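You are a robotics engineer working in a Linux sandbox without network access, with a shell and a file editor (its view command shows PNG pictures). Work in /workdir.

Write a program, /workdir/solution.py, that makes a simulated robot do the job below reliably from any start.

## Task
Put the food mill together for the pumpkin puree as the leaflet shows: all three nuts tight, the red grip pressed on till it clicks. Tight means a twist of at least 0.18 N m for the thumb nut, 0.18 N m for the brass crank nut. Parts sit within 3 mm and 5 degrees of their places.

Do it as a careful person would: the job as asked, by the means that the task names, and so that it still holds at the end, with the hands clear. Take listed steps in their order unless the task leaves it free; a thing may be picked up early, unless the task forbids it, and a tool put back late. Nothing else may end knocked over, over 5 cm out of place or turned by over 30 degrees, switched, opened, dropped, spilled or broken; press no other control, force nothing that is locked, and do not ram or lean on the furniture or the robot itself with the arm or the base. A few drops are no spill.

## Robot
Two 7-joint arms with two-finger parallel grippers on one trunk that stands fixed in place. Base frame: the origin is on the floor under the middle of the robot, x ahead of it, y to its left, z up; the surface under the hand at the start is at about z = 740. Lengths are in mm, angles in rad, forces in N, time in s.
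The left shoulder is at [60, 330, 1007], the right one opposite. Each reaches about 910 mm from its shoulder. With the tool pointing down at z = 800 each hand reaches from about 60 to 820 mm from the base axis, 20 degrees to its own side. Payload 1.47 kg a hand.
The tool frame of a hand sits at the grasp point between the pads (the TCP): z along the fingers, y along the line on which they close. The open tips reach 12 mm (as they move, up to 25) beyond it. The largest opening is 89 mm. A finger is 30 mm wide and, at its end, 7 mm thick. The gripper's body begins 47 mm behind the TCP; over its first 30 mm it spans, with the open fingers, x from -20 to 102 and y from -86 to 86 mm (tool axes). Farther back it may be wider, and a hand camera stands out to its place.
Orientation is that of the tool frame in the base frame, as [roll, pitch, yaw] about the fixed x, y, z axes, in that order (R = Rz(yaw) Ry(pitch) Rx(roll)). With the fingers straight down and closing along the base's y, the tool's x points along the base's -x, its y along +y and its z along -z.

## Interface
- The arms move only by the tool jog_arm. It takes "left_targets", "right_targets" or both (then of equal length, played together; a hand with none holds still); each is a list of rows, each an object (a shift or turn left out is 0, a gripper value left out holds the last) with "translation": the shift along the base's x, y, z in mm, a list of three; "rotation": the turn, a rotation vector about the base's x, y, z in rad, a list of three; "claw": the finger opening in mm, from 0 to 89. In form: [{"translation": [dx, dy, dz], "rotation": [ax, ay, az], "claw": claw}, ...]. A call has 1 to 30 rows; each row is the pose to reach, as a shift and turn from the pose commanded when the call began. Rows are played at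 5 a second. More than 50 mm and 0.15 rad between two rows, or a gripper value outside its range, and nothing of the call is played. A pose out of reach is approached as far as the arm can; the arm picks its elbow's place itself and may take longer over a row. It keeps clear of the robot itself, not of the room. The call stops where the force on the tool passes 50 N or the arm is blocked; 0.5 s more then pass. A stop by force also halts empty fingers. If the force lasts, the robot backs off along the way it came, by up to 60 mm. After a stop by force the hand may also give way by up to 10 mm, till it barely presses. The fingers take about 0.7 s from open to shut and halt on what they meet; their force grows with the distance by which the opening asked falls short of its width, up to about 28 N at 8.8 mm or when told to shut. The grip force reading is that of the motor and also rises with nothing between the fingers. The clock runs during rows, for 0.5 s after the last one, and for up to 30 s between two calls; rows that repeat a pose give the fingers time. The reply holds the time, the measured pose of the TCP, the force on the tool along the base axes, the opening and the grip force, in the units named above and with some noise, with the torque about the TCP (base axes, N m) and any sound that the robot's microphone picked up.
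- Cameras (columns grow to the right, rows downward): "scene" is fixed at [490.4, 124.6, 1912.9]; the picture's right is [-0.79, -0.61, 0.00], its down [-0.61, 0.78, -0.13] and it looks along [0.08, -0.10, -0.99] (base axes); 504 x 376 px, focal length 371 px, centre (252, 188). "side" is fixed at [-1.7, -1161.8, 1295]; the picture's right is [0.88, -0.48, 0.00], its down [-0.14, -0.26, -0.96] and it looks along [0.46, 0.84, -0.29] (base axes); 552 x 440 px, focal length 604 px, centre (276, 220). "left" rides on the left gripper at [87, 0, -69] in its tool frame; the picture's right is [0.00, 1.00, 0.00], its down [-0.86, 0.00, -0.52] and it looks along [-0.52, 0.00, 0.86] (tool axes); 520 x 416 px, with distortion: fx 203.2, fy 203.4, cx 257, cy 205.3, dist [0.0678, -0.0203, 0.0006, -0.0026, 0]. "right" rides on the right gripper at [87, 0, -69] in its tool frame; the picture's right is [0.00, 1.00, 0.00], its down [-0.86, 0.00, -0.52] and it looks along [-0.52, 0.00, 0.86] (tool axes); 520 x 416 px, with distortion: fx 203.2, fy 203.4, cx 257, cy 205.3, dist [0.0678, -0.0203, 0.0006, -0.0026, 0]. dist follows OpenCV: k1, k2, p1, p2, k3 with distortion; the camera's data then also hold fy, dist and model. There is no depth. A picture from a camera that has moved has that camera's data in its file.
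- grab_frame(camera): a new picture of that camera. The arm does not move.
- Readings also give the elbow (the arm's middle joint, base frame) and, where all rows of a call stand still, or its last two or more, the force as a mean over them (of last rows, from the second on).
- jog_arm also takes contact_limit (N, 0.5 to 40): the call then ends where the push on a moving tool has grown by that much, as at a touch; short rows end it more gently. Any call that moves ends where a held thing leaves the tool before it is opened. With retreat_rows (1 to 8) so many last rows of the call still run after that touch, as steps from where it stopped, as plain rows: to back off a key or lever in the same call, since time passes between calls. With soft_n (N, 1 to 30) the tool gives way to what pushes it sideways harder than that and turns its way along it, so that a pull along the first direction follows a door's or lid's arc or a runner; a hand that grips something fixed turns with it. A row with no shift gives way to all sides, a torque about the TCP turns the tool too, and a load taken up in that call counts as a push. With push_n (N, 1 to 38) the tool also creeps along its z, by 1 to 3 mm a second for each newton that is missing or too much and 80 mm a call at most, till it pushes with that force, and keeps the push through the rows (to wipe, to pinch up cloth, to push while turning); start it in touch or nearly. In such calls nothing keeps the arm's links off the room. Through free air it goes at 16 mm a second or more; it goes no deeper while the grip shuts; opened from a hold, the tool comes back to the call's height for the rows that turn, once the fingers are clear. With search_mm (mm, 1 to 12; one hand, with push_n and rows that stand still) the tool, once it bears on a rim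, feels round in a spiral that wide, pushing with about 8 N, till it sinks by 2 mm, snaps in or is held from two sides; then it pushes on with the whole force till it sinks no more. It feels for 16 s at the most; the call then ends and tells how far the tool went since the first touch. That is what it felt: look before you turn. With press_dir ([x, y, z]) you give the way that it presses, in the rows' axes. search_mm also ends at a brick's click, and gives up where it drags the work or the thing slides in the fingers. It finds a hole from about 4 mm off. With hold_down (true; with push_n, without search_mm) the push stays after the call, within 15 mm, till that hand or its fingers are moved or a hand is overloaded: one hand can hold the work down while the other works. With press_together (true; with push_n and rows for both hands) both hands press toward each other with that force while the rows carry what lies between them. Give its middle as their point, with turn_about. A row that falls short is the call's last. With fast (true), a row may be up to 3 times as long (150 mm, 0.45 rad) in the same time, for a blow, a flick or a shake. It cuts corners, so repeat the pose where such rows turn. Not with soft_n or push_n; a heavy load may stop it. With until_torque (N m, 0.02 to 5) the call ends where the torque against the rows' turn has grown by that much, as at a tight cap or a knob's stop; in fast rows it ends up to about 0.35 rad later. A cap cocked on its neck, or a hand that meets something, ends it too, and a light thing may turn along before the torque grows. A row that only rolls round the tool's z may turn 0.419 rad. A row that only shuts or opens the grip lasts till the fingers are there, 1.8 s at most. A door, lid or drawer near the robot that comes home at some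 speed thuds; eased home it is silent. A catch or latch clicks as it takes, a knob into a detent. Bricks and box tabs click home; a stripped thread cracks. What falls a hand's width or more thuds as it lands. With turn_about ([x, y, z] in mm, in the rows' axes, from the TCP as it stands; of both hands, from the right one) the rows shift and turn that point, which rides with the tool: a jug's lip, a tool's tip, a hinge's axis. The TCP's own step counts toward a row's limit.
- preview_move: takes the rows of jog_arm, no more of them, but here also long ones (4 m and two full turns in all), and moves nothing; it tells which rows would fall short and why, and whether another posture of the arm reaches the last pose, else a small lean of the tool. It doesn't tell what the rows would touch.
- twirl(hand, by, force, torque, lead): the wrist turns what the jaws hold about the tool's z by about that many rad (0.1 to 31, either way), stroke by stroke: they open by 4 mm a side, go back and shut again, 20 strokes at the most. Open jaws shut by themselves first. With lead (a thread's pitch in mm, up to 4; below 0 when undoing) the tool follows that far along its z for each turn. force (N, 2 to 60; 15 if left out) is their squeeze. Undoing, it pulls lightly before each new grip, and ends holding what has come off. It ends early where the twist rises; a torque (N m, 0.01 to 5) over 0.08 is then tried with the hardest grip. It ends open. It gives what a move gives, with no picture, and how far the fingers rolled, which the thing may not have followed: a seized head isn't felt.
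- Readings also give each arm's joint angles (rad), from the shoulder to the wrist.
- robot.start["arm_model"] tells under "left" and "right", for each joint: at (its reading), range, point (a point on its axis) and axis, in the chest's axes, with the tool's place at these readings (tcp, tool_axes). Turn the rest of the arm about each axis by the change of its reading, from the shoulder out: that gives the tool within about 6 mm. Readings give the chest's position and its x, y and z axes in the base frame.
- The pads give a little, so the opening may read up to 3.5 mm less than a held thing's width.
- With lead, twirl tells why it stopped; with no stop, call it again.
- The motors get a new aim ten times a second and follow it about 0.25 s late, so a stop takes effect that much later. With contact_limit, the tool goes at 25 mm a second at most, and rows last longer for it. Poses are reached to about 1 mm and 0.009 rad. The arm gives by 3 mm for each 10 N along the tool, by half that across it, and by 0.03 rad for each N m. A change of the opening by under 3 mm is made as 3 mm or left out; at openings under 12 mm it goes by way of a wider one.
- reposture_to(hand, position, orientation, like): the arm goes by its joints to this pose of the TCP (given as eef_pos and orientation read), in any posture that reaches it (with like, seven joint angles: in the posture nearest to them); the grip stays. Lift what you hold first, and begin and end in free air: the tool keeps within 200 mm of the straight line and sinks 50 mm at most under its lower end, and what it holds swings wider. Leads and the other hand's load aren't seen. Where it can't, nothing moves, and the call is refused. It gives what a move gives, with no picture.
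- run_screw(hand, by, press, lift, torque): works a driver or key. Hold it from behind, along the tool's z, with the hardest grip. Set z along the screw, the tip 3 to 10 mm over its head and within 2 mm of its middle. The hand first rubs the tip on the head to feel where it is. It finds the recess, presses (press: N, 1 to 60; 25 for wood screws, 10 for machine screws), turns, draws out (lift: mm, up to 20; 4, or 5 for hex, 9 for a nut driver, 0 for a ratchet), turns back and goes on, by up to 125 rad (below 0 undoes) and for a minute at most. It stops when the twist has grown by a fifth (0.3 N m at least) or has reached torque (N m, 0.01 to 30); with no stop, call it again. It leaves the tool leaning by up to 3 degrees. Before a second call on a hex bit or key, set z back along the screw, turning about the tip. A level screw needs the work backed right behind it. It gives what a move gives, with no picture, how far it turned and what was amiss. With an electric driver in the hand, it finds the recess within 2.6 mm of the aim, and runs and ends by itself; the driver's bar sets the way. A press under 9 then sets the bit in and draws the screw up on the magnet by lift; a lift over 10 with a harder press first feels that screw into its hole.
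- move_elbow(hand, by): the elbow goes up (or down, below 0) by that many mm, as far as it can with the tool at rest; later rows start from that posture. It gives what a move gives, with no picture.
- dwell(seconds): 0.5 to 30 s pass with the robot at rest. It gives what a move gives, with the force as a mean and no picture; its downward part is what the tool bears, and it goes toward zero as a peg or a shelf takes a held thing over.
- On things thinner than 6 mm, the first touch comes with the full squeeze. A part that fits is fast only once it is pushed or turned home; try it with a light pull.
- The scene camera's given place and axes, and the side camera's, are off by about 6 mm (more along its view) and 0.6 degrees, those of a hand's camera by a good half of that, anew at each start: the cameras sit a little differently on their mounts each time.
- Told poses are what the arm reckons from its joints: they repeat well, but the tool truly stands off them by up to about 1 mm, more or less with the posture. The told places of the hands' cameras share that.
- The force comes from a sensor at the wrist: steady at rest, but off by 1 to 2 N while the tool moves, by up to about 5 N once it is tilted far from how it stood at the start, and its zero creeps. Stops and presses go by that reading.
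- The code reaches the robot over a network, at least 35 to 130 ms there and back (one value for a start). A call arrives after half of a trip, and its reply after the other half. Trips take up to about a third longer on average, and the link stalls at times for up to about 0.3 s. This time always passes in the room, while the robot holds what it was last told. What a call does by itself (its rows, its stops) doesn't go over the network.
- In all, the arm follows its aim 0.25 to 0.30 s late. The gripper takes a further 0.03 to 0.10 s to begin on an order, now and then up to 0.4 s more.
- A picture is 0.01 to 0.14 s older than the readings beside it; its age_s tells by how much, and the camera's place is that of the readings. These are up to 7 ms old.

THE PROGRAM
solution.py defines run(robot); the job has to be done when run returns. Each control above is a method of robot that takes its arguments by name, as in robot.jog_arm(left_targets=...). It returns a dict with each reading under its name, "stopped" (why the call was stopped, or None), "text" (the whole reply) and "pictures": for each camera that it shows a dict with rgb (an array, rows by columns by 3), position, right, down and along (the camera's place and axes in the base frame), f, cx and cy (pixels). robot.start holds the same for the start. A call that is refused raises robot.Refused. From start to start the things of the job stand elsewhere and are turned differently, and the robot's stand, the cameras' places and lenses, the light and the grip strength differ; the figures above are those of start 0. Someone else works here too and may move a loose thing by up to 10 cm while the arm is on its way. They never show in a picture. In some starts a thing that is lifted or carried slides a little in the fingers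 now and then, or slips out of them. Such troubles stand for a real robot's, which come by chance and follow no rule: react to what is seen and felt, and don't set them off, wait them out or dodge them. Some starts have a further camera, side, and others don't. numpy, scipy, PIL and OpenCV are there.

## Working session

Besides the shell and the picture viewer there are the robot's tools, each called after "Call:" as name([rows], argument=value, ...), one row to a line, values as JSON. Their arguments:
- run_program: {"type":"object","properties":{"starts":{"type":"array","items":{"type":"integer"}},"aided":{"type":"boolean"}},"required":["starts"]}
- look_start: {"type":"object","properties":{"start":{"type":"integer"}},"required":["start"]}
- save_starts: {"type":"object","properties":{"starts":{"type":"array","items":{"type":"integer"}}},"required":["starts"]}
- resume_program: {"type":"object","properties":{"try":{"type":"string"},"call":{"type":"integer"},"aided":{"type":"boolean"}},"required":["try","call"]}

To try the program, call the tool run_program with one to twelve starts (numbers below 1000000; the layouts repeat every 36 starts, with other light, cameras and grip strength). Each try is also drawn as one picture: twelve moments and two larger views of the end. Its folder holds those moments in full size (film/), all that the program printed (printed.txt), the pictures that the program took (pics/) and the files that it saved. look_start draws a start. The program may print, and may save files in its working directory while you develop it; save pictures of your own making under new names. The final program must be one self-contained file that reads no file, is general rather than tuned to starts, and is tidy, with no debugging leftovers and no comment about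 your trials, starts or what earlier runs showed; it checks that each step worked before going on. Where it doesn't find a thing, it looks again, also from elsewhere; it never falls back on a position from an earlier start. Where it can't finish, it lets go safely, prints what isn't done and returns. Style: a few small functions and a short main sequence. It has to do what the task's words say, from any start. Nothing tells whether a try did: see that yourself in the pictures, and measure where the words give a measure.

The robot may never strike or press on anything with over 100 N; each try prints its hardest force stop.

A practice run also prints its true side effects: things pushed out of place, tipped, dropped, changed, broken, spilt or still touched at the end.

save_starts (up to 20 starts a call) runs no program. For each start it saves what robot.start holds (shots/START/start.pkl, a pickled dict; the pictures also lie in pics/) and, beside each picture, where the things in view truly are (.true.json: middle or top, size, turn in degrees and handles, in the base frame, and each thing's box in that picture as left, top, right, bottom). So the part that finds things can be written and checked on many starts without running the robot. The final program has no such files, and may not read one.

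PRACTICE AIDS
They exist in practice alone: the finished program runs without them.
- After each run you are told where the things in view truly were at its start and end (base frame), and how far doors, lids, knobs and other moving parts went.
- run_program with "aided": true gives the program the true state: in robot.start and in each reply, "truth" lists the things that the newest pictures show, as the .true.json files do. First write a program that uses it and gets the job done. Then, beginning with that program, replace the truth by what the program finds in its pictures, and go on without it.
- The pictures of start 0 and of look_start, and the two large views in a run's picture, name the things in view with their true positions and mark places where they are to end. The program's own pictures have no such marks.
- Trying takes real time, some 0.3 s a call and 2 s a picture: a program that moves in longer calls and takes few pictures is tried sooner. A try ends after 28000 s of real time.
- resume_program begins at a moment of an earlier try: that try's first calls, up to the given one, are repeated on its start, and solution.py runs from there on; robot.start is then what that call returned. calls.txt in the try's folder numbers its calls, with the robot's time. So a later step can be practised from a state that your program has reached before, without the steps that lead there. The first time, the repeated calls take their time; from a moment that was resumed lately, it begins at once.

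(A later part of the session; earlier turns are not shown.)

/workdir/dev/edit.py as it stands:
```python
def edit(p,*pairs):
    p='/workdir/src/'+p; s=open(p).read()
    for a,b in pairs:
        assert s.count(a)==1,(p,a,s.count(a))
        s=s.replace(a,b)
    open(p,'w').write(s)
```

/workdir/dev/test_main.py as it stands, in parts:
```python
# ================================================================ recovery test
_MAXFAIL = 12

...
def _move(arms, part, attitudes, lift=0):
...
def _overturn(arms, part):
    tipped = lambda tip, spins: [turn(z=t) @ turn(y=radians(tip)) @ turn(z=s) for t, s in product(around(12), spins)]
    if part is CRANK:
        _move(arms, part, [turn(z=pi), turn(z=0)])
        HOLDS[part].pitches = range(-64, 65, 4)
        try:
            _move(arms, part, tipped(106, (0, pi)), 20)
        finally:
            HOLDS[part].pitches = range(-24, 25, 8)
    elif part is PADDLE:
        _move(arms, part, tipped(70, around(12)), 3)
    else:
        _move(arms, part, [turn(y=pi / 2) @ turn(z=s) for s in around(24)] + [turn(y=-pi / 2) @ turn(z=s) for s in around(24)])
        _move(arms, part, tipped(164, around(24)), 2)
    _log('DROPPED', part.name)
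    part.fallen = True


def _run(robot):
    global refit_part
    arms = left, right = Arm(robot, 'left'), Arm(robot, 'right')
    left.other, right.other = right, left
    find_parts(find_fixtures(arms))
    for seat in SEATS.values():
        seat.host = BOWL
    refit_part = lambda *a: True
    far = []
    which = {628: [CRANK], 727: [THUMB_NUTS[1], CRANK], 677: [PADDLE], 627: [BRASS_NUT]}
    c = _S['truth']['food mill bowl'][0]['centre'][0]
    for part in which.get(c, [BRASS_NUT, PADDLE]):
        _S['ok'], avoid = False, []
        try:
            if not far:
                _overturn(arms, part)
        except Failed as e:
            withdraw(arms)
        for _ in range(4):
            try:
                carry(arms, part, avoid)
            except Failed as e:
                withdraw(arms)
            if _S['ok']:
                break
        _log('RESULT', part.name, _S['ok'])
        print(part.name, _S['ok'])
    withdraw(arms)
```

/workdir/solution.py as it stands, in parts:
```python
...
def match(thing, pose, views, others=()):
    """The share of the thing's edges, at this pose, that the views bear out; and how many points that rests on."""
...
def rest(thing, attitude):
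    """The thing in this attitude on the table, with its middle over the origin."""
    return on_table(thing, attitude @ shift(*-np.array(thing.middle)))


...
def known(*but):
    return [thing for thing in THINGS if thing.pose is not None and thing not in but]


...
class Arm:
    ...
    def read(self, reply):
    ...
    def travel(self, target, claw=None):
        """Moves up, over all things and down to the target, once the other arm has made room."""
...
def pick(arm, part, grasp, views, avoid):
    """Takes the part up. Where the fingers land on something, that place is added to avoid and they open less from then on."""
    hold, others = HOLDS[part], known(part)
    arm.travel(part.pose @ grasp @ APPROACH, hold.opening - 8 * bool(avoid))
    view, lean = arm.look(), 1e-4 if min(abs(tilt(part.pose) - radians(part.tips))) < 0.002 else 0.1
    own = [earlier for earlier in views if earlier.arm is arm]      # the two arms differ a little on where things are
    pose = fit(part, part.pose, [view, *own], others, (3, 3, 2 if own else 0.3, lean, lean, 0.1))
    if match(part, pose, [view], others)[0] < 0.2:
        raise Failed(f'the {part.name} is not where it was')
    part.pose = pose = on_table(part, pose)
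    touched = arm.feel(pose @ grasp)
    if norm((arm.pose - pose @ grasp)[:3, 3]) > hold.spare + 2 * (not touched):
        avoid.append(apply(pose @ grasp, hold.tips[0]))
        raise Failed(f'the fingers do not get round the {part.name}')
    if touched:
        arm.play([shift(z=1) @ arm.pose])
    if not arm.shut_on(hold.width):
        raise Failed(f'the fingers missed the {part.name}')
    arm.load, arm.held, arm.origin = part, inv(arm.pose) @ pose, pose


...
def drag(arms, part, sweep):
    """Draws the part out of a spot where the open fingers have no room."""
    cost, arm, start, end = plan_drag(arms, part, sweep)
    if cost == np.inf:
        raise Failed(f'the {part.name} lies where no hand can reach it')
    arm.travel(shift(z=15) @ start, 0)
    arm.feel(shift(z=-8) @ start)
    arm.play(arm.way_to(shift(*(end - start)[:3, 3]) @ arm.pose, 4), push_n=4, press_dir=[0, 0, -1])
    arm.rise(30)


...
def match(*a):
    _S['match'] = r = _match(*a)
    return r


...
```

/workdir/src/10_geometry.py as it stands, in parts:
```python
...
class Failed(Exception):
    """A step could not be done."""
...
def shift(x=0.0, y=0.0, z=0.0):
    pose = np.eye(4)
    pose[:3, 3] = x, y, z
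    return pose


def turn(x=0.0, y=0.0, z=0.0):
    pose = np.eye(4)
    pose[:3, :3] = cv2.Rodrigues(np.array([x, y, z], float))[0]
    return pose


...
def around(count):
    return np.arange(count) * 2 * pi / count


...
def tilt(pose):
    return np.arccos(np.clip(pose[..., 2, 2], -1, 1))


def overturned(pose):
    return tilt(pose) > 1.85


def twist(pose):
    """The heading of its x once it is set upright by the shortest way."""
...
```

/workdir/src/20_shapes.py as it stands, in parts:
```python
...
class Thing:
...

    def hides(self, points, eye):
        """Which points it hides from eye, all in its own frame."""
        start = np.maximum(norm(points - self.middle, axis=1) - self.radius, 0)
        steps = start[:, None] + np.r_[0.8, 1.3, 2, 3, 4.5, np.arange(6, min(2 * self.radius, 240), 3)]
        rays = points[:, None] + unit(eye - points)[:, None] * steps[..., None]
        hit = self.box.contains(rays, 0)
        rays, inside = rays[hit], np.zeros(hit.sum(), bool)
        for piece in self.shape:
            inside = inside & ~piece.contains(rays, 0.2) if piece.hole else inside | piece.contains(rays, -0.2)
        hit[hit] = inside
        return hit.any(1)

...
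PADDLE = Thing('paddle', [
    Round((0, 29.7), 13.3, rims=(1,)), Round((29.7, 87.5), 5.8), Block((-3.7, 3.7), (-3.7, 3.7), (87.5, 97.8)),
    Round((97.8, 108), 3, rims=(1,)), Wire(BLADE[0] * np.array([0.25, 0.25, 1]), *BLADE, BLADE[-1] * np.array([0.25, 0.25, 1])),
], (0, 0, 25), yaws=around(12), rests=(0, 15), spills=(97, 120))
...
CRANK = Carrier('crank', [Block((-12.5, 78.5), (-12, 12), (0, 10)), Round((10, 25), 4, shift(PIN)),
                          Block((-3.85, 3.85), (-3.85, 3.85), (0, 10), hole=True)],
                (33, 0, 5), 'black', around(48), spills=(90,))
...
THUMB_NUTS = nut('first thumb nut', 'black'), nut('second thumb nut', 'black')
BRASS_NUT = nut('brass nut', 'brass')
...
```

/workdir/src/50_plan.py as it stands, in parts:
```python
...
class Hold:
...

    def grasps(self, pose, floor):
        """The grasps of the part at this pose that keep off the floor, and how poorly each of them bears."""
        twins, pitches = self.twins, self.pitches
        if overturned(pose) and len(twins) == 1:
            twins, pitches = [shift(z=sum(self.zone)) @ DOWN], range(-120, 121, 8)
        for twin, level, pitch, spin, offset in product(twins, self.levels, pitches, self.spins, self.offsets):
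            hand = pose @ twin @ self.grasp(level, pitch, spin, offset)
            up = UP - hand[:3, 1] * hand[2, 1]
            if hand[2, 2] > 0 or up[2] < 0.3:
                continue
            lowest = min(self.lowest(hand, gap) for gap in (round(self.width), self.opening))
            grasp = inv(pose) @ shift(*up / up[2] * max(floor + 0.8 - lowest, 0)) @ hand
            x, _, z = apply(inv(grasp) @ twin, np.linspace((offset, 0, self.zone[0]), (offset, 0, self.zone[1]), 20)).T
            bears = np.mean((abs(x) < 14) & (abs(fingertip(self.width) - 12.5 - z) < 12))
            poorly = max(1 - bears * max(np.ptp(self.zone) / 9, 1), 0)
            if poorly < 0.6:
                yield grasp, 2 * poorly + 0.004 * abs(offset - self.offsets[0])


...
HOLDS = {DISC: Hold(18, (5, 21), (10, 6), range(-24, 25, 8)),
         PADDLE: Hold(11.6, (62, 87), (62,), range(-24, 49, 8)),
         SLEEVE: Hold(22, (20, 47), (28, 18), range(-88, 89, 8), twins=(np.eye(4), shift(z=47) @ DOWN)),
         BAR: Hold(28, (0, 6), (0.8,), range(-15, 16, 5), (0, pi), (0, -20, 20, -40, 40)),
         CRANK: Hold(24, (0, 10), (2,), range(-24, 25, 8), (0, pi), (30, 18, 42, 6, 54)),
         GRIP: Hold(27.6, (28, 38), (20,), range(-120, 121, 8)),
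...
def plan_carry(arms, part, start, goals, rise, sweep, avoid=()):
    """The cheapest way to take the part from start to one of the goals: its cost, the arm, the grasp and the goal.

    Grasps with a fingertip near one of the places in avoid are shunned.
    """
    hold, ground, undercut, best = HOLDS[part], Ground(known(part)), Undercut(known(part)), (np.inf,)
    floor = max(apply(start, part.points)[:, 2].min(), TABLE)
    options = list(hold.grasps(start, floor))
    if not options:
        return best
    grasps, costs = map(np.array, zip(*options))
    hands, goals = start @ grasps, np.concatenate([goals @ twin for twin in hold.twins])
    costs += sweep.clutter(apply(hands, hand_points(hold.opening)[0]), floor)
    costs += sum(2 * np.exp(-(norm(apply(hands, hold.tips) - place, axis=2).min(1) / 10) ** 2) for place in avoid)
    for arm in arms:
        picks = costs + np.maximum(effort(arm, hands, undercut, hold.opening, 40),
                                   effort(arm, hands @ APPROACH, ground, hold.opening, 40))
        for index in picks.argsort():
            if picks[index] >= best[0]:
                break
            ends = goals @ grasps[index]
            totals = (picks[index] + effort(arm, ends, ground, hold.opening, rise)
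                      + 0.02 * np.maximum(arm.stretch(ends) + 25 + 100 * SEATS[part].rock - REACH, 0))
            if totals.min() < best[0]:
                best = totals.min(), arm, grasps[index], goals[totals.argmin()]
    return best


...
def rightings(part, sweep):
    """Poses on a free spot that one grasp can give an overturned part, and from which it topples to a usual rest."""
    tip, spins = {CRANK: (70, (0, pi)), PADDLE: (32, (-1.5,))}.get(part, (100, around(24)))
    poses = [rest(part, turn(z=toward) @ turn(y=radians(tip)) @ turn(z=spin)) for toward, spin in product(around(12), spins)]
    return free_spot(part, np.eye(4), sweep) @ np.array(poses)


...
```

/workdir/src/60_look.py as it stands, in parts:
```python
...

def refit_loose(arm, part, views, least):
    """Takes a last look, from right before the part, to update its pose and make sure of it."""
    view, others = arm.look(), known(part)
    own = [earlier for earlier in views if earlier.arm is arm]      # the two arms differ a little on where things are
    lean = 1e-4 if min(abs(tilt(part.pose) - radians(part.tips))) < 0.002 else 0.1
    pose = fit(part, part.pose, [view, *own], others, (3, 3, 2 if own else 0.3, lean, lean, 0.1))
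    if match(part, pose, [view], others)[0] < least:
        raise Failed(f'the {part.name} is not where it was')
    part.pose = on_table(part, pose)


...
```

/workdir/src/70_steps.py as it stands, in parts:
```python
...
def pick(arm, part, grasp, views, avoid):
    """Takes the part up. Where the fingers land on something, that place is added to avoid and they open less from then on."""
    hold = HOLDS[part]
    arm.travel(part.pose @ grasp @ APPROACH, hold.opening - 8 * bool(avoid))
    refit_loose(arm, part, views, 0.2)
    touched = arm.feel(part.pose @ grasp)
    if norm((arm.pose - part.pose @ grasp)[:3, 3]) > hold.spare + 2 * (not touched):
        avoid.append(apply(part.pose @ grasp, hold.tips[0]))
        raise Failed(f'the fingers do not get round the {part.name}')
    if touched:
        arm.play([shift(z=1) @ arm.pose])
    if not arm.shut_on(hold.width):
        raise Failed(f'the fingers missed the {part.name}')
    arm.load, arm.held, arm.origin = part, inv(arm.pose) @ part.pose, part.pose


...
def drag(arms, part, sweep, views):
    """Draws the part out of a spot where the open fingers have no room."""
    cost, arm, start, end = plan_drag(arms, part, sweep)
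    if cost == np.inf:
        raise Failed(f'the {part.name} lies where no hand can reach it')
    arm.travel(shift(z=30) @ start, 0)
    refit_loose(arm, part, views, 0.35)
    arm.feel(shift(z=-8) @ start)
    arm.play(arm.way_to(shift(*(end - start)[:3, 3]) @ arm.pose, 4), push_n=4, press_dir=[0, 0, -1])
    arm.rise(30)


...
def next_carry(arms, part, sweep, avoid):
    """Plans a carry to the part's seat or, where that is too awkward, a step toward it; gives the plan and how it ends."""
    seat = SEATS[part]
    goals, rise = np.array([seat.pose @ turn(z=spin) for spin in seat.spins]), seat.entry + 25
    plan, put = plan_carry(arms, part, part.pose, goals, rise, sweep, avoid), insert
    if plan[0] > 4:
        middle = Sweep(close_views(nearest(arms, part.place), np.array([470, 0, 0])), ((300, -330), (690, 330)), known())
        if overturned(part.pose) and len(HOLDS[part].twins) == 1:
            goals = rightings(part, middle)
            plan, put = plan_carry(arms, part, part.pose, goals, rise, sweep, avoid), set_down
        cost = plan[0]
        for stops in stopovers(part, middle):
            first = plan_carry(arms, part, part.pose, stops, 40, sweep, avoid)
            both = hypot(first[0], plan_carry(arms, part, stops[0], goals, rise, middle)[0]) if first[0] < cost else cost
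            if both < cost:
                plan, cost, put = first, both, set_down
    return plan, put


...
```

View /workdir/v/a.png

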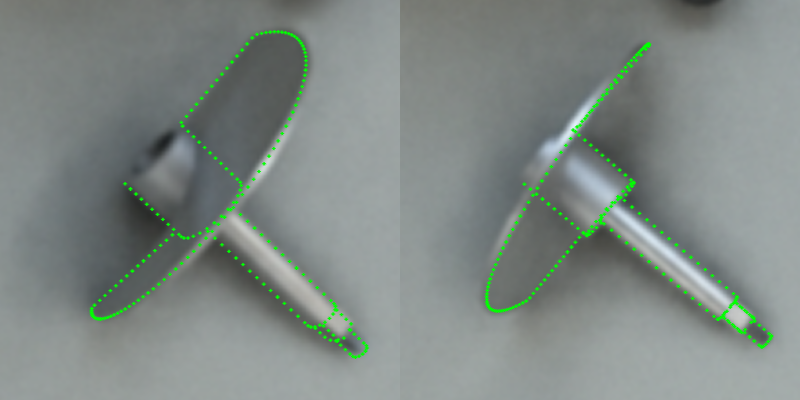

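```bash
cd /workdir; export OMP_NUM_THREADS=1; python3 - <<'E'
exec(open('dev/edit.py').read())
edit('10_geometry.py',('''def overturned(pose):
    return tilt(pose) > 1.85


''',''))
edit('20_shapes.py',('''    def hides(self, points, eye):''','''    def overturned(self, pose):
        return tilt(pose) > radians(max(self.rests) + 45)

    def hides(self, points, eye):'''))
edit('60_look.py',("def refit_loose(arm, part, views, least):","def refit_loose(arm, part, views):"),("[0] < least:\n        raise","[0] < 0.2:\n        raise"))
edit('50_plan.py',
("def grasps(self, pose, floor):","def grasps(self, pose, floor, overturned=False):"),
("        if overturned(pose) and len(twins) == 1:\n","        if overturned:\n"),
("hold.grasps(start, floor))","hold.grasps(start, floor, part.overturned(start)))"),
("if overturned(part.pose)\n","if part.overturned(part.pose)\n"),
('''    tip, spins = {CRANK: (70, (0, pi)), PADDLE: (32, (-1.5,))}.get(part, (100, around(24)))
    poses = [rest(part, turn(z=toward) @ turn(y=radians(tip)) @ turn(z=spin)) for toward, spin in product(around(12), spins)]
''','''    ways = {CRANK: [(70, 0), (70, pi)], PADDLE: [(32, -1.5), (8, 1.6)]}.get(part, product([100], around(24)))
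    poses = [rest(part, turn(z=toward) @ turn(y=radians(tip)) @ turn(z=spin)) for tip, spin in ways for toward in around(12)]
'''))
edit('70_steps.py',
("refit_loose(arm, part, views, 0.2)","refit_loose(arm, part, views)"),
("    arm.travel(shift(z=30) @ start, 0)\n    refit_loose(arm, part, views, 0.35)\n","    arm.travel(shift(z=15) @ start, 0)\n"),
('''    if cost == np.inf:
        raise Failed(f'the {part.name} lies where no hand can reach it')
''','''    if cost == np.inf or match(part, part.pose, views, known(part))[0] < 0.37:
        raise Failed(f'the {part.name} is not clearly seen where a hand can reach it')
'''),
("if overturned(part.pose) and len(HOLDS[part].twins) == 1:","if part.overturned(part.pose):"))
s=open('dev/test_main.py').read()
s=s.replace("tipped(106, (0, pi)), 20)","tipped(106, (0, pi)), 50)")
s=s.replace("    else:\n        _move(arms, part, [turn(y=pi / 2)","    else:\n        _move(arms, part, [turn(z=s) for s in around(24)])\n        _move(arms, part, [turn(y=pi / 2)")
s=s.replace("{628: [CRANK], 727: [THUMB_NUTS[1], CRANK], 677: [PADDLE], 627: [BRASS_NUT]}","{727: [CRANK], 677: [PADDLE], 649: [BRASS_NUT], 627: [THUMB_NUTS[0]]}").replace("which.get(c, [BRASS_NUT, PADDLE])","which.get(c, [CRANK])")
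s=s.replace("_MAXFAIL = 12","_MAXFAIL, _MAXWALL = 12, 900")
open('dev/test_main.py','w').write(s)
E
./build.sh; cat dev/test_main.py >> solution.py; python3 -c "import solution"
```

```text
1988 solution.py
```

Call:
run_program(starts=[62,50,58,49,42], aided=true)

```text
start 62: the program ran to its end; ended at 379 s after 157 calls; force stops 0; side effects: none; picture: runs/035_start62/film.png
truly, at the start (base frame, mm): food mill bowl middle [677.0, 15.0, 806.0], turned -90.0 degrees; sieve disc middle [511.0, 151.0, 750.0], turned -94.0 degrees; mill paddle middle [541.0, -249.0, 802.0], turned -116.0 degrees; bearing sleeve middle [754.0, -181.0, 771.0], turned -68.0 degrees; cross bar middle [665.0, 375.0, 758.0], turned 0.0 degrees; mill crank middle [683.0, 437.0, 752.0], turned 27.0 degrees; thumb nut middle [535.0, -50.0, 747.0], turned 177.0 degrees; thumb nut middle [896.0, -331.0, 747.0], turned 28.0 degrees; brass crank nut middle [698.0, -224.0, 755.0], turned 142.0 degrees; crank grip middle [672.0, 212.0, 753.0], turned -167.0 degrees
truly, at the end (base frame, mm): food mill bowl middle [677.0, 15.0, 806.0], turned -90.0 degrees; sieve disc middle [511.0, 151.0, 750.0], turned -94.0 degrees; mill paddle middle [413.0, -17.0, 764.0], turned -60.0 degrees; bearing sleeve middle [754.0, -181.0, 771.0], turned -68.0 degrees; cross bar middle [665.0, 375.0, 758.0], turned 0.0 degrees; mill crank middle [683.0, 437.0, 752.0], turned 27.0 degrees; thumb nut middle [535.0, -50.0, 747.0], turned 177.0 degrees; thumb nut middle [896.0, -331.0, 747.0], turned 28.0 degrees; brass crank nut middle [698.0, -224.0, 755.0], turned 142.0 degrees; crank grip middle [672.0, 212.0, 753.0], turned -167.0 degrees; ribbed rest middle [665.0, 350.0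, 747.0], turned -90.0 degrees
CRASH e_to(hand=self.side, position=target[:3, 3].tolist(), like=joints.tolist(),
                                    orientation=Rotation.from_matrix(target[:3, :3]).as_euler('xyz').tolist())
  File "solution.py", line 1823, in call
    raise RuntimeError('dev guard: time')
RuntimeError: dev guard: time

start 50: the program ran to its end; ended at 199 s after 110 calls; force stops 0; side effects: none; picture: runs/035_start50/film.png
truly, at the start (base frame, mm): food mill bowl middle [727.0, 116.0, 806.0], turned -90.0 degrees; sieve disc middle [642.0, 321.0, 750.0], turned -92.0 degrees; mill paddle middle [557.0, -166.0, 794.0], turned 73.0 degrees; bearing sleeve middle [903.0, -148.0, 763.0], turned 72.0 degrees; cross bar middle [715.0, 475.0, 758.0], turned 0.0 degrees; mill crank middle [667.0, 540.0, 752.0], turned 13.0 degrees; thumb nut middle [760.0, -162.0, 755.0], turned 89.0 degrees; thumb nut middle [547.0, 86.0, 747.0], turned 130.0 degrees; brass crank nut middle [631.0, -63.0, 755.0], turned -113.0 degrees; crank grip middle [748.0, 344.0, 753.0], turned 74.0 degrees
truly, at the end (base frame, mm): food mill bowl middle [727.0, 116.0, 806.0], turned -90.0 degrees; sieve disc middle [642.0, 321.0, 750.0], turned -92.0 degrees; mill paddle middle [557.0, -166.0, 794.0], turned 73.0 degrees; bearing sleeve middle [903.0, -148.0, 763.0], turned 72.0 degrees; cross bar middle [715.0, 475.0, 758.0], turned 0.0 degrees; mill crank middle [373.0, 23.0, 752.0], turned 25.0 degrees; thumb nut middle [760.0, -162.0, 755.0], turned 89.0 degrees; thumb nut middle [547.0, 86.0, 747.0], turned 130.0 degrees; brass crank nut middle [631.0, -63.0, 755.0], turned -113.0 degrees; crank grip middle [748.0, 344.0, 753.0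], turned 74.0 degrees
crank True

start 58: the program ran to its end; ended at 207 s after 109 calls; force stops 0; side effects: none; picture: runs/035_start58/film.png
truly, at the start (base frame, mm): food mill bowl middle [649.0, 60.0, 806.0], turned -88.0 degrees; sieve disc middle [468.0, 240.0, 750.0], turned -110.0 degrees; mill paddle middle [461.0, -186.0, 802.0], turned 117.0 degrees; bearing sleeve middle [728.0, -255.0, 763.0], turned -178.0 degrees; cross bar middle [681.0, 452.0, 758.0], turned -19.0 degrees; mill crank middle [621.0, 419.0, 767.0], turned -19.0 degrees; thumb nut middle [682.0, -174.0, 755.0], turned -170.0 degrees; thumb nut middle [562.0, -219.0, 755.0], turned -5.0 degrees; brass crank nut middle [880.0, -256.0, 747.0], turned -127.0 degrees; crank grip middle [635.0, 298.0, 753.0], turned -119.0 degrees; mill parts board middle [570.0, -179.0, 750.0], turned -90.0 degrees; clear panel cover middle [605.0, -345.0, 768.0], turned 0.0 degrees
truly, at the end (base frame, mm): food mill bowl middle [649.0, 60.0, 806.0], turned -88.0 degrees; sieve disc middle [468.0, 240.0, 750.0], turned -110.0 degrees; mill paddle middle [461.0, -186.0, 802.0], turned 117.0 degrees; bearing sleeve middle [728.0, -255.0, 763.0], turned -178.0 degrees; cross bar middle [681.0, 452.0, 758.0], turned -19.0 degrees; mill crank middle [621.0, 419.0, 767.0], turned -19.0 degrees; thumb nut middle [682.0, -174.0, 755.0], turned -170.0 degrees; thumb nut middle [562.0, -219.0, 755.0], turned -5.0 degrees; brass crank nut middle [509.0, 65.0, 747.0], turned -168.0 degrees; crank grip middle [635.0, 298.0, 753.0], turned -119.0 degrees; clear panel cover middle [605.0, -345.0, 768.0], turned 0.0 degrees; mill parts board middle [570.0, -179.0, 750.0], turned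 -90.0 degrees
brass nut True

start 49: the program ran to its end; ended at 187 s after 97 calls; force stops 0; side effects: none; picture: runs/035_start49/film.png
truly, at the start (base frame, mm): food mill bowl middle [627.0, 14.0, 806.0], turned -90.0 degrees; sieve disc middle [663.0, 227.0, 750.0], turned -75.0 degrees; mill paddle middle [470.0, -242.0, 802.0], turned -146.0 degrees; bearing sleeve middle [584.0, -269.0, 771.0], turned -48.0 degrees; cross bar middle [726.0, 412.0, 758.0], turned -2.0 degrees; mill crank middle [526.0, 419.0, 752.0], turned -179.0 degrees; thumb nut middle [705.0, -199.0, 755.0], turned 146.0 degrees; thumb nut middle [792.0, -250.0, 747.0], turned 93.0 degrees; brass crank nut middle [894.0, -245.0, 747.0], turned 118.0 degrees; crank grip middle [463.0, 139.0, 753.0], turned 128.0 degrees; mill parts board middle [579.0, -230.0, 750.0], turned -98.0 degrees; clear panel cover middle [605.0, -395.0, 768.0], turned 0.0 degrees
truly, at the end (base frame, mm): food mill bowl middle [627.0, 14.0, 806.0], turned -90.0 degrees; sieve disc middle [663.0, 227.0, 750.0], turned -75.0 degrees; mill paddle middle [483.0, -240.0, 802.0], turned -145.0 degrees; bearing sleeve middle [597.0, -267.0, 771.0], turned -48.0 degrees; cross bar middle [726.0, 412.0, 758.0], turned -2.0 degrees; mill crank middle [526.0, 419.0, 752.0], turned -179.0 degrees; thumb nut middle [447.0, -1.0, 747.0], turned 117.0 degrees; thumb nut middle [792.0, -250.0, 747.0], turned 93.0 degrees; brass crank nut middle [894.0, -245.0, 747.0], turned 118.0 degrees; crank grip middle [463.0, 139.0, 753.0], turned 128.0 degrees; clear panel cover middle [605.0, -395.0, 768.0], turned 0.0 degrees; mill parts board middle [588.0, -228.0, 750.0], turned -98.0 degrees
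first thumb nut True

start 42: the program ran to its end; ended at 213 s after 109 calls; force stops 0; side effects: none; picture: runs/035_start42/film.png
truly, at the start (base frame, mm): food mill bowl middle [644.0, -46.0, 806.0], turned -91.0 degrees; sieve disc middle [423.0, 37.0, 750.0], turned -79.0 degrees; mill paddle middle [597.0, -307.0, 802.0], turned 86.0 degrees; bearing sleeve middle [490.0, -320.0, 771.0], turned -162.0 degrees; cross bar middle [615.0, 325.0, 758.0], turned 0.0 degrees; mill crank middle [688.0, 166.0, 752.0], turned -158.0 degrees; thumb nut middle [817.0, -312.0, 747.0], turned -65.0 degrees; thumb nut middle [668.0, -309.0, 755.0], turned 148.0 degrees; brass crank nut middle [485.0, -94.0, 747.0], turned -71.0 degrees; crank grip middle [650.0, 388.0, 753.0], turned 5.0 degrees; mill parts board middle [609.0, -278.0, 750.0], turned -91.0 degrees; clear panel cover middle [605.0, -445.0, 768.0], turned 0.0 degrees; ribbed rest middle [615.0, 300.0, 747.0], turned -90.0 degrees
truly, at the end (base frame, mm): food mill bowl middle [644.0, -46.0, 806.0], turned -91.0 degrees; sieve disc middle [423.0, 37.0, 750.0], turned -79.0 degrees; mill paddle middle [597.0, -307.0, 802.0], turned 86.0 degrees; bearing sleeve middle [490.0, -320.0, 771.0], turned -162.0 degrees; cross bar middle [615.0, 325.0, 758.0], turned 0.0 degrees; mill crank middle [688.0, 188.0, 752.0], turned -169.0 degrees; thumb nut middle [817.0, -312.0, 747.0], turned -65.0 degrees; thumb nut middle [668.0, -309.0, 755.0], turned 148.0 degrees; brass crank nut middle [485.0, -94.0, 747.0], turned -71.0 degrees; crank grip middle [650.0, 388.0, 753.0], turned 5.0 degrees; clear panel cover middle [605.0, -445.0, 768.0], turned 0.0 degrees; mill parts board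 middle [609.0, -278.0, 750.0], turned -91.0 degrees; ribbed rest middle [615.0, 300.0, 747.0], turned -90.0 degrees
crank True
```

```bash
cd /workdir; for s in 62 50 58 49 42; do echo "=== $s"; grep -E "DROP|WOULD|RESULT|FAILED|= settle|next_carry|plan_drag|= pick|REFUSED|leant" runs/035_start$s/log.txt | cut -c1-140 | head -24; done
```

```text
=== 62
  48 t101 w259   = settle paddle [ 543.2 -248.9  799.4] y-115.6 t0.0 ERR [ 2.2  0.1 -2.6] (y-116 t0)
  57 t118 w298  = pick m0.43 gap 12.0 paddle [ 543.1 -249.4  800. ] y-115.5 t0.0 ERR [ 2.1 -0.4 -2. ] (y-116 t0)
  59 t122 w310  REFUSED reposture_to it found no way there; nothing moved
  63 t129 w326  DROPPED paddle
 151 t356 w874    = settle paddle [613.1 345.2 773.4] y101.5 t117.6 ERR [200.1 362.2   9.4] (y-60 t97)
 155 t371 w904   = next_carry False 1.25 tilt 118
=== 50
  46 t94 w220   = settle crank [667.4 539.5 752.5] y12.6 t0.0 ERR [ 0.4 -0.5  0.5] (y13 t0)
  55 t110 w254  = pick m0.58 gap 23.9 crank [667.2 539.4 752.5] y12.6 t0.0 ERR [ 0.2 -0.6  0.5] (y13 t0)
  70 t132 w315   = settle crank [464.   -1.4 752.5] y0.1 t0.0 ERR [-1.  -1.4  0.5] (y0 t0)
  75 t142 w336  = pick m0.55 gap 23.9 crank [464.3  -2.  752.5] y0.4 t0.0 ERR [-0.7 -2.   0.5] (y0 t0)
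  76 t144 w342  REFUSED reposture_to it found no way there; nothing moved
  80 t154 w364  DROPPED crank
  93 t172 w410    = settle crank [372.7  22.9 752.5] y25.1 t0.0 ERR [ 0.7 -0.1  0.5] (y25 t0)
  93 t172 w410   = next_carry True 2.14 tilt 0
  98 t182 w428   = pick m0.75 gap 23.9 crank [372.7  22.6 752.5] y25.0 t0.0 ERR [ 0.7 -0.4  0.5] (y25 t0)
  98 t182 w428   WOULD INSERT crank [372.7  22.6 752.5] y25.0 t0.0 ERR [ 0.7 -0.4  0.5] (y25 t0)
 105 t192 w444  RESULT crank True
=== 58
  56 t113 w281   = settle brass nut [ 880.3 -257.7  747.5] y21.3 t0.0 ERR [ 0.3 -1.7  0.5] (y-127 t0)
  67 t133 w327  = pick m0.58 gap 25.9 brass nut [ 880.1 -257.4  747.5] y21.2 t0.0 ERR [ 0.1 -1.4  0.5] (y-127 t0)
  86 t162 w399   = settle brass nut [465.8  -0.2 747.5] y6.7 t0.0 ERR [ 0.8 -1.2  0.5] (y-88 t0)
  95 t179 w433    = settle brass nut [465.8   0.2 747.5] y0.6 t0.0 ERR [ 0.8 -0.8  0.5] (y-88 t0)
  95 t179 w433   = next_carry True 0.91 tilt 0
 102 t196 w457   = pick m0.62 gap 25.9 brass nut [466.1  -0.3 747.5] y0.6 t0.0 ERR [ 1.1 -1.3  0.5] (y-88 t0)
 102 t196 w457   WOULD INSERT brass nut [466.1  -0.3 747.5] y0.6 t0.0 ERR [ 1.1 -1.3  0.5] (y-88 t0)
 103 t198 w459    FAILED in set_down the brass nut slipped out of the fingers
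 103 t198 w459   FAILED in carry the brass nut slipped out of the fingers
 107 t204 w468  RESULT brass nut True
=== 49
  48 t101 w254   = settle first thumb nut [ 707.9 -200.4  753. ] y1.9 t0.0 ERR [ 2.9 -1.4 -2. ] (y146 t0)
  59 t123 w305  = pick m0.57 gap 25.2 first thumb nut [ 707.5 -200.2  752.7] y1.9 t0.0 ERR [ 2.5 -1.2 -2.3] (y146 t0)
  72 t142 w357   = settle first thumb nut [450.   -0.1 747.5] y1.7 t0.0 ERR [ 2.  -0.1  0.5] (y120 t0)
  81 t158 w392    = settle first thumb nut [450.   -0.1 747.5] y3.2 t0.0 ERR [ 2.  -0.1  0.5] (y120 t0)
  81 t158 w393   = next_carry True 0.99 tilt 0
  86 t171 w416   = pick m0.63 gap 24.1 first thumb nut [450.2  -0.  747.5] y3.2 t0.0 ERR [ 2.2 -0.   0.5] (y120 t0)
  86 t171 w416   WOULD INSERT first thumb nut [450.2  -0.  747.5] y3.2 t0.0 ERR [ 2.2 -0.   0.5] (y120 t0)
  93 t181 w438  RESULT first thumb nut True
=== 42
  45 t93 w227   = settle crank [687.2 166.4 752.5] y-157.7 t0.0 ERR [-0.8  0.4  0.5] (y-158 t0)
  54 t108 w262  = pick m0.66 gap 24.0 crank [687.2 166.5 752.5] y-157.8 t0.0 ERR [-0.8  0.5  0.5] (y-158 t0)
  55 t109 w266   FAILED in set_down the crank slipped out of the fingers
  93 t184 w432    = settle crank [687.6 188.6 752.5] y-168.8 t0.0 ERR [-0.4  0.6  0.5] (y-169 t0)
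  93 t184 w432   = next_carry True 3.18 tilt 0
  98 t196 w451   = pick m0.60 gap 24.0 crank [687.7 188.6 752.5] y-168.9 t0.0 ERR [-0.3  0.6  0.5] (y-169 t0)
  98 t196 w451   WOULD INSERT crank [687.7 188.6 752.5] y-168.9 t0.0 ERR [-0.3  0.6  0.5] (y-169 t0)
 105 t206 w473  RESULT crank True
```

```bash
cd /workdir && cat build.sh && ./build.sh && wc -l solution.py src/*.py && python -c "import ast;ast.parse(open('solution.py').read())" && tail -n 60 src/80_run.py
```

```text
#!/bin/bash
cd /workdir
join() { first=1; for f in "$@"; do [ $first = 1 ] || printf '\n\n'; first=0; sed -e :a -e '/^\n*$/{$d;N;ba' -e '}' $f; done; }
if [ "$1" = clean ]; then join src/[1-8]*.py > solution.py; else join src/[1-9]*.py > solution.py; fi
python3 -m py_compile solution.py && wc -l solution.py; python3 -m pyflakes solution.py 2>/dev/null
1988 solution.py
```

```bash
cd /workdir && cat src/70_steps.py
```

```text
# ---------------------------------------------------------------- putting parts in place

def pick(arm, part, grasp, views, avoid):
    """Takes the part up. Where the fingers land on something, that place is added to avoid and they open less from then on."""
    hold = HOLDS[part]
    arm.travel(part.pose @ grasp @ APPROACH, hold.opening - 8 * bool(avoid))
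    refit_loose(arm, part, views)
    touched = arm.feel(part.pose @ grasp)
    if norm((arm.pose - part.pose @ grasp)[:3, 3]) > hold.spare + 2 * (not touched):
        avoid.append(apply(part.pose @ grasp, hold.tips[0]))
        raise Failed(f'the fingers do not get round the {part.name}')
    if touched:
        arm.play([shift(z=1) @ arm.pose])
    if not arm.shut_on(hold.width):
        raise Failed(f'the fingers missed the {part.name}')
    arm.load, arm.held, arm.origin = part, inv(arm.pose) @ part.pose, part.pose


def set_down(arm, goal):
    """Puts the held part on the table."""
    arm.travel(shift(z=25) @ goal @ inv(arm.held))
    refit_load(arm, arm.look())
    arm.feel(shift(z=-20) @ goal @ inv(arm.held))
    arm.let_go()
    arm.follow(arm.way_to(arm.pose @ APPROACH, 15))


def drag(arms, part, sweep, views):
    """Draws the part out of a spot where the open fingers have no room."""
    cost, arm, start, end = plan_drag(arms, part, sweep)
    if cost == np.inf or match(part, part.pose, views, known(part))[0] < 0.37:
        raise Failed(f'the {part.name} is not clearly seen where a hand can reach it')
    arm.travel(shift(z=15) @ start, 0)
    arm.feel(shift(z=-8) @ start)
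    arm.play(arm.way_to(shift(*(end - start)[:3, 3]) @ arm.pose, 4), push_n=4, press_dir=[0, 0, -1])
    arm.rise(30)


def line_up(arm, spin, gauged=False):
    """Looks at the held part and the mill; gives the tool pose at which the part is on its seat."""
    view, seat = arm.look(), SEATS[arm.load]
    refit_load(arm, view, gauged)
    if not refit_mill([view]):
        raise Failed('the bowl is not where it was')
    if arm.load in (PADDLE, CRANK, GRIP):
        refit_part(seat.host, [view])
    return seat.pose @ spin @ inv(arm.held)


def gauge(arm, target):
    """Sets the held nut off centre on the tip of its thread, to learn how high it sits in the fingers."""
    tip = shift(*4.4 * target[:3, 1] + SEATS[arm.load].entry * UP) @ target
    arm.follow(arm.way_to(shift(z=6) @ tip))
    if arm.feel(shift(z=-10) @ tip):
        arm.held = inv(arm.pose) @ shift(z=tip[2, 3] - arm.pose[2, 3]) @ arm.load.pose
    arm.play(arm.way_to(shift(z=10) @ arm.pose))


def jiggles(part):
    """Spots in the frame of the part's seat, each with small motions that help it over a rim from there.

    Wiping finds a stud or pin. The loose shaft would only go along with that, so parts are rocked onto it;
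    so would the crank, unless the grip is wiped along it.
    """
    if part is GRIP:
        spots = sorted(product((0, 4.5, -4.5), (0, 2.5, -2.5, 5, -5)), key=lambda spot: hypot(spot[0], 2 * spot[1]))
        return [(shift(*spot), [shift(3 * sin(a)) for a in spread(0, 2 * pi, 0.6)]) for spot in spots]
    swing, roll = 0.04 * (part is CRANK), SEATS[part].rock
    wipes = [(shift(y=y), [shift(r * cos(a), r * sin(a)) @ turn(z=swing * r) for a in (way, way + pi / 2)
                           for r in reach * np.array([1, 2, 1, 0, -1, -2, -1, 0]) / 2])
             for y, way, reach in zip((0, 1.6, -1.6, 0, 3.2, -3.2), radians((0, 0, 0, 45, 0, 0)), (2.5, 2.5, 2.5, 4, 4, 4))]
    rocks = [(shift(x, -1.2 * side), [*(turn(x=side * roll * share) for share in (0, 0.5, 1, 1, 0.5)), shift(-x, 1.2 * side)])
             for x in (0, 2, -2, 3.5, -3.5) for side in (1, -1)]
    return rocks[:6] + wipes[:2] + rocks[6:] if roll else wipes


def pass_rim(arm, target):
    """Sets the held part anew on the rim that it bears on and jiggles it, spot by spot; tells whether it sank."""
    mouth, rim = inv(target) @ SEATS[arm.load].pose, arm.pose[2, 3]
    for spot, jiggle in jiggles(arm.load):
        start = shift(z=rim - target[2, 3]) @ target @ mouth @ spot @ inv(mouth)
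        arm.play(shift(*arm.yielded + 2 * UP) @ np.array([arm.pose, *arm.way_to(start)]))
        arm.feel(shift(z=-5) @ start)
        if arm.pose[2, 3] > rim - 1.2:
            arm.play(arm.pose @ mouth @ jiggle @ inv(mouth), push_n=4, press_dir=[0, 0, -1])
        if arm.pose[2, 3] < rim - 1.2:
            return True
    return False


def lower(arm, target):
    """Feels down, past the rims that it meets, till the tool bears at the target's height; tells whether it does."""
    while True:
        arm.feel(shift(*(arm.pose[:3, 3] + arm.yielded - target[:3, 3])[:2], -8) @ target)
        above = arm.pose[2, 3] - target[2, 3]
        if above < 1.8 or not pass_rim(arm, target):
            return -6.5 < above < 1.8


def caught(arm):
    """Whether the held part is round its stud or pin, which then resists a small shift both ways."""
    way, forces = SEATS[arm.load].pose[:3, 0], []
    for step in arm.yielded + UP + 2.5 * way, -5 * way, 2.5 * way - UP:
        arm.play([shift(*step) @ arm.pose] * 3)
        forces.append(arm.strain[:3] @ way)
    return min(-forces[0], forces[1]) > 0.8


def insert(arm, goal):
    """Lowers the held part onto its seat, lets go and checks that it sits there."""
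    part = arm.load
    seat = SEATS[part]
    spin, hover = inv(seat.pose) @ goal, shift(z=seat.entry + 6)
    arm.travel(shift(z=max(seat.entry + 25, 125 - seat.height)) @ goal @ inv(arm.held))
    for _ in range(3):
        target = line_up(arm, spin)
        if HOLDS[part] is NUT_HOLD:
            gauge(arm, target)
        else:
            arm.feel(hover @ target)
        target = line_up(arm, spin, HOLDS[part] is NUT_HOLD)
        arm.follow(arm.way_to(hover @ target))
        if lower(arm, target) and (not seat.travel or caught(arm)):
            break
        arm.play(arm.way_to(shift(z=target[2, 3] + seat.entry + 20 - arm.pose[2, 3]) @ arm.pose, 10))
    else:
        raise Failed(f'the {part.name} does not go onto its seat')
    arm.let_go()
    arm.rise(45)
    if not sits(part, [arm.look()]):
        raise Failed(f'the {part.name} is not seen on its seat')


def sits(part, views):
    """Whether the views show the part on its seat; if so, it is taken to be there."""
    before, seat = part.pose, SEATS[part]
    part.pose, part.mounted = seat.pose, True
    part.mounted = refit_mill(views) and (part is not GRIP or refit_part(CRANK, views)) and refit_part(part, views)
    if not part.mounted:
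        part.pose = before
    elif part in (BAR, GRIP):
        part.pose = seat.pose
    return part.mounted


def next_carry(arms, part, sweep, avoid):
    """Plans a carry to the part's seat or, where that is too awkward, a step toward it; gives the plan and how it ends."""
    seat = SEATS[part]
    goals, rise = np.array([seat.pose @ turn(z=spin) for spin in seat.spins]), seat.entry + 25
    plan, put = plan_carry(arms, part, part.pose, goals, rise, sweep, avoid), insert
    if plan[0] > 4:
        middle = Sweep(close_views(nearest(arms, part.place), np.array([470, 0, 0])), ((300, -330), (690, 330)), known())
        if part.overturned(part.pose):
            goals = rightings(part, middle)
            plan, put = plan_carry(arms, part, part.pose, goals, rise, sweep, avoid), set_down
        cost = plan[0]
        for stops in stopovers(part, middle):
            first = plan_carry(arms, part, part.pose, stops, 40, sweep, avoid)
            both = hypot(first[0], plan_carry(arms, part, stops[0], goals, rise, middle)[0]) if first[0] < cost else cost
            if both < cost:
                plan, cost, put = first, both, set_down
    return plan, put


def carry(arms, part, avoid):
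    """Finds the part and takes it to its seat, or a step toward that."""
    if part in (CRANK, GRIP):
        refit_part(SEATS[part].host, locate_mill(arms))
    views = locate(arms, part)
    sweep = Sweep(views, (part.place[:2] - 90, part.place[:2] + 90), known())
    plan, put = next_carry(arms, part, sweep, avoid)
    if plan[0] == np.inf:
        drag(arms, part, sweep, views)
    else:
        _, arm, grasp, goal = plan
        pick(arm, part, grasp, views, avoid)
        put(arm, goal)


# ---------------------------------------------------------------- fastening

BEARING, TIGHT, AMPLE = 0.09, 0.18, 0.3     # N m: a nut has come to bear, is tight, and is turned no further


def pivot(pose):
    """The point between the fingertips through which the axis of a gripped nut runs."""
    return apply(pose, (0, 0, fingertip(NUT_HOLD.width) - 9))


def tight(torques):
    """Whether the latest torques on a nut show that it is tight."""
    return torques[-1] >= AMPLE or sum(torque >= TIGHT for torque in torques[-10:]) >= 5


def strokes(arm, arc, push, turned, most):
    """Turns the nut between the fingers on till it is tight, or has turned the most; tells whether it got tight.

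    While the nut runs free the hand pushes on it and gives way sideways, lest it drag the mill.
    """
    stride, last = 3 if tilt(arc[0] @ DOWN) < 0.01 else 1, len(arc) - 1
    at, torques = len(arc) // 2, [0]
    while turned < most and not tight(torques):
        centring = min(last / 18, 1) * (pivot(arm.pose) - pivot(arc[0]))        # short strokes tell little of the middle
        back, before = shift(*centring[:2]) @ arc, arm.wrench[5]
        arm.follow([*back[at:0:-stride], back[0]])
        drift, at, sunk = (before - arm.wrench[5]) / at, 0, 0       # the sensor's zero drifts along the arc
        if not arm.shut_on(NUT_HOLD.width):
            raise Failed('the nut is not between the fingers')
        while at < last and turned < most and not tight(torques):
            free, high = max(torques[-4:]) < BEARING, pivot(arm.pose)[2] > pivot(arc[0])[2] - 2.5
            count = min(6 if free and turned < 35 else 3, last - at)
            ease = GIVE * (arm.strain[:3] * (free, free, 1) - push * free * high * UP)
            step = shift(*pivot(arm.pose) + ease - pivot(arc[0])) @ arc[at:at + count + 1]
            if arm.play([*step[:-1:stride], step[-1]]):
                raise Failed('the hand was stopped while it turned a nut')
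            at, turned, sunk = at + count, turned + count * NOTCH, sunk - ease[2]
            torques.append(arm.strain[5] - drift * at + np.cross(arm.pose[:3, 3] - pivot(arm.pose), arm.strain[:3])[2] / 1000)
        arm.let_go(12, (*arm.yielded[:2], sunk))
    return tight(torques)


def screw(arm, nut, arc, push, turned=0, most=55):
    """Brings the fingers round the nut and turns it along the arc; tells whether it is down and tight."""
    middle = len(arc) // 2
    arm.travel(shift(z=35) @ arc[middle], NUT_HOLD.opening)
    inspect(arm, nut)
    arc = shift(*(nut.pose[:3, 3] - pivot(arc[0]))[:2]) @ arc
    if arm.feel(arc[middle]):
        raise Failed(f'the fingers do not get round the {nut.name}')
    firm = strokes(arm, arc, push, turned, most)
    arm.rise(35)
    arm.follow(arm.way_to(shift(z=35) @ arc[middle]))
    inspect(arm, nut)
    return firm and nut.pose[2, 3] < SEATS[nut].pose[2, 3] - 2


def fasten_bar(arms, nut):
    """Tightens a thumb nut with the arm that has more room round it."""
    ground = Ground(known(nut))
    (worth, arc), arm = max(((turning_arc(arm, nut, ground), arm) for arm in arms), key=lambda plan: plan[0][0])
    if not worth:
        raise Failed(f'no hand can turn the {nut.name}')
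    if not screw(arm, nut, arc, 3):
        raise Failed(f'the {nut.name} did not get tight')


def swung(angles):
    """The motions that swing the crank round the shaft by these angles."""
    return about(CRANK.pose[:3, 3], np.array([turn(z=angle) for angle in angles]))


def fasten_crank(arms, nut):
    """Tightens the brass nut while the other hand holds the crank by its pin.

    The nut drags the shaft to one end of its play in the crank; a swing to and fro centres it before it is clamped.
    """
    set_crank(arms, 0.15)
    plan = plan_steadying(arms)
    if not plan:
        raise Failed('no hand can hold the crank')
    helper, grasp, arc = plan
    helper.travel(CRANK.pose @ grasp @ APPROACH, 30)
    inspect(helper, CRANK)
    if helper.feel(CRANK.pose @ grasp) or not helper.shut_on(PIN_HOLD.width):
        raise Failed('the fingers missed the crank')
    helper.steadying = True
    for turned, most in (0, 34), (34, 42), (42, 58):
        if screw(helper.other, nut, arc, 14, turned, most):
            break
        pin = apply(CRANK.pose, (PIN, 0, 0))
        helper.play([shift(*place - pin) @ helper.pose for place in apply(swung((0.1, 0.19, 0.19, 0.1, 0)), [pin])[:, 0]])
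    else:
        raise Failed(f'the {nut.name} did not get tight')
    helper.other.park()
    helper.let_go()
    helper.follow(helper.way_to(helper.pose @ APPROACH, 15))


def set_crank(arms, tolerance):
    """Turns the crank, and the paddle with it, till they lie along the bar."""
    for _ in range(7):
        views = locate_mill(arms)
        if not refit_part(CRANK, views):
            raise Failed('the crank is not in its place')
        play = wrap(twist(PADDLE.pose) - twist(CRANK.pose)) if BRASS_NUT.done and refit_part(PADDLE, views) else 0
        off = wrap(twist(BOWL.pose) - twist(CRANK.pose) - play / 2 * (abs(play) < 0.17))
        if abs(off) < tolerance:
            return
        level = shift(*CRANK.pose[:3, 3]) @ turn(z=twist(CRANK.pose)) @ inv(CRANK.pose)
        swing = swung(spread(0, np.clip(off, -1.2, 1.2), 0.06)) @ level
        sweep = Sweep(views, (CRANK.place[:2] - 90, CRANK.place[:2] + 90), known())
        plan = plan_carry(arms, CRANK, CRANK.pose, swing[-1:] @ CRANK.pose, 40, sweep)
        if plan[0] == np.inf:
            raise Failed('no hand can turn the crank')
        _, arm, grasp, _ = plan
        arm.travel(CRANK.pose @ grasp @ APPROACH, HOLDS[CRANK].opening)
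        if arm.feel(CRANK.pose @ grasp) or not arm.shut_on(HOLDS[CRANK].width):
            raise Failed('the fingers missed the crank')
        arm.play(shift(*arm.yielded) @ swing @ arm.pose)
        arm.let_go()
        arm.rise(45)
    raise Failed('the crank does not stay along the bar')


def fasten_grip(arms, grip):
    """Presses the grip on with shut fingers, harder and harder till it clicks."""
    top = shift(*apply(grip.pose, (0, 0, 42)))
    hands = np.array([top @ hand_pose((0, 0, 0), yaw, lean) @ shift(z=-fingertip(0))
                      for yaw, lean in product(around(24), radians((0, 8, 16)))])
    costs = np.array([effort(arm, hands, Ground(known(grip)), 0, 20) for arm in arms])
    which, index = np.unravel_index(costs.argmin(), costs.shape)
    arm, hand = arms[which], inv(top) @ hands[index]
    arm.travel(shift(z=30) @ top @ hand, 0)
    inspect(arm, CRANK, grip)
    top = shift(*apply(grip.pose, (0, 0, 42)))
    arm.follow(arm.way_to(shift(z=8) @ top @ hand))
    if not arm.feel(shift(z=-8) @ top @ hand):
        raise Failed(f'the fingers missed the {grip.name}')
    for force in range(12, 37, 4):
        arm.play([arm.pose] * 8, push_n=force, press_dir=[0, 0, -1])
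        clicked = re.search('heard:.*(snap|click)', arm.text)
        if clicked:
            break
    arm.play(arm.way_to(shift(z=arm.yielded[2] + 25) @ arm.pose, 4))
    if not clicked:
        raise Failed(f'the {grip.name} did not click')
```

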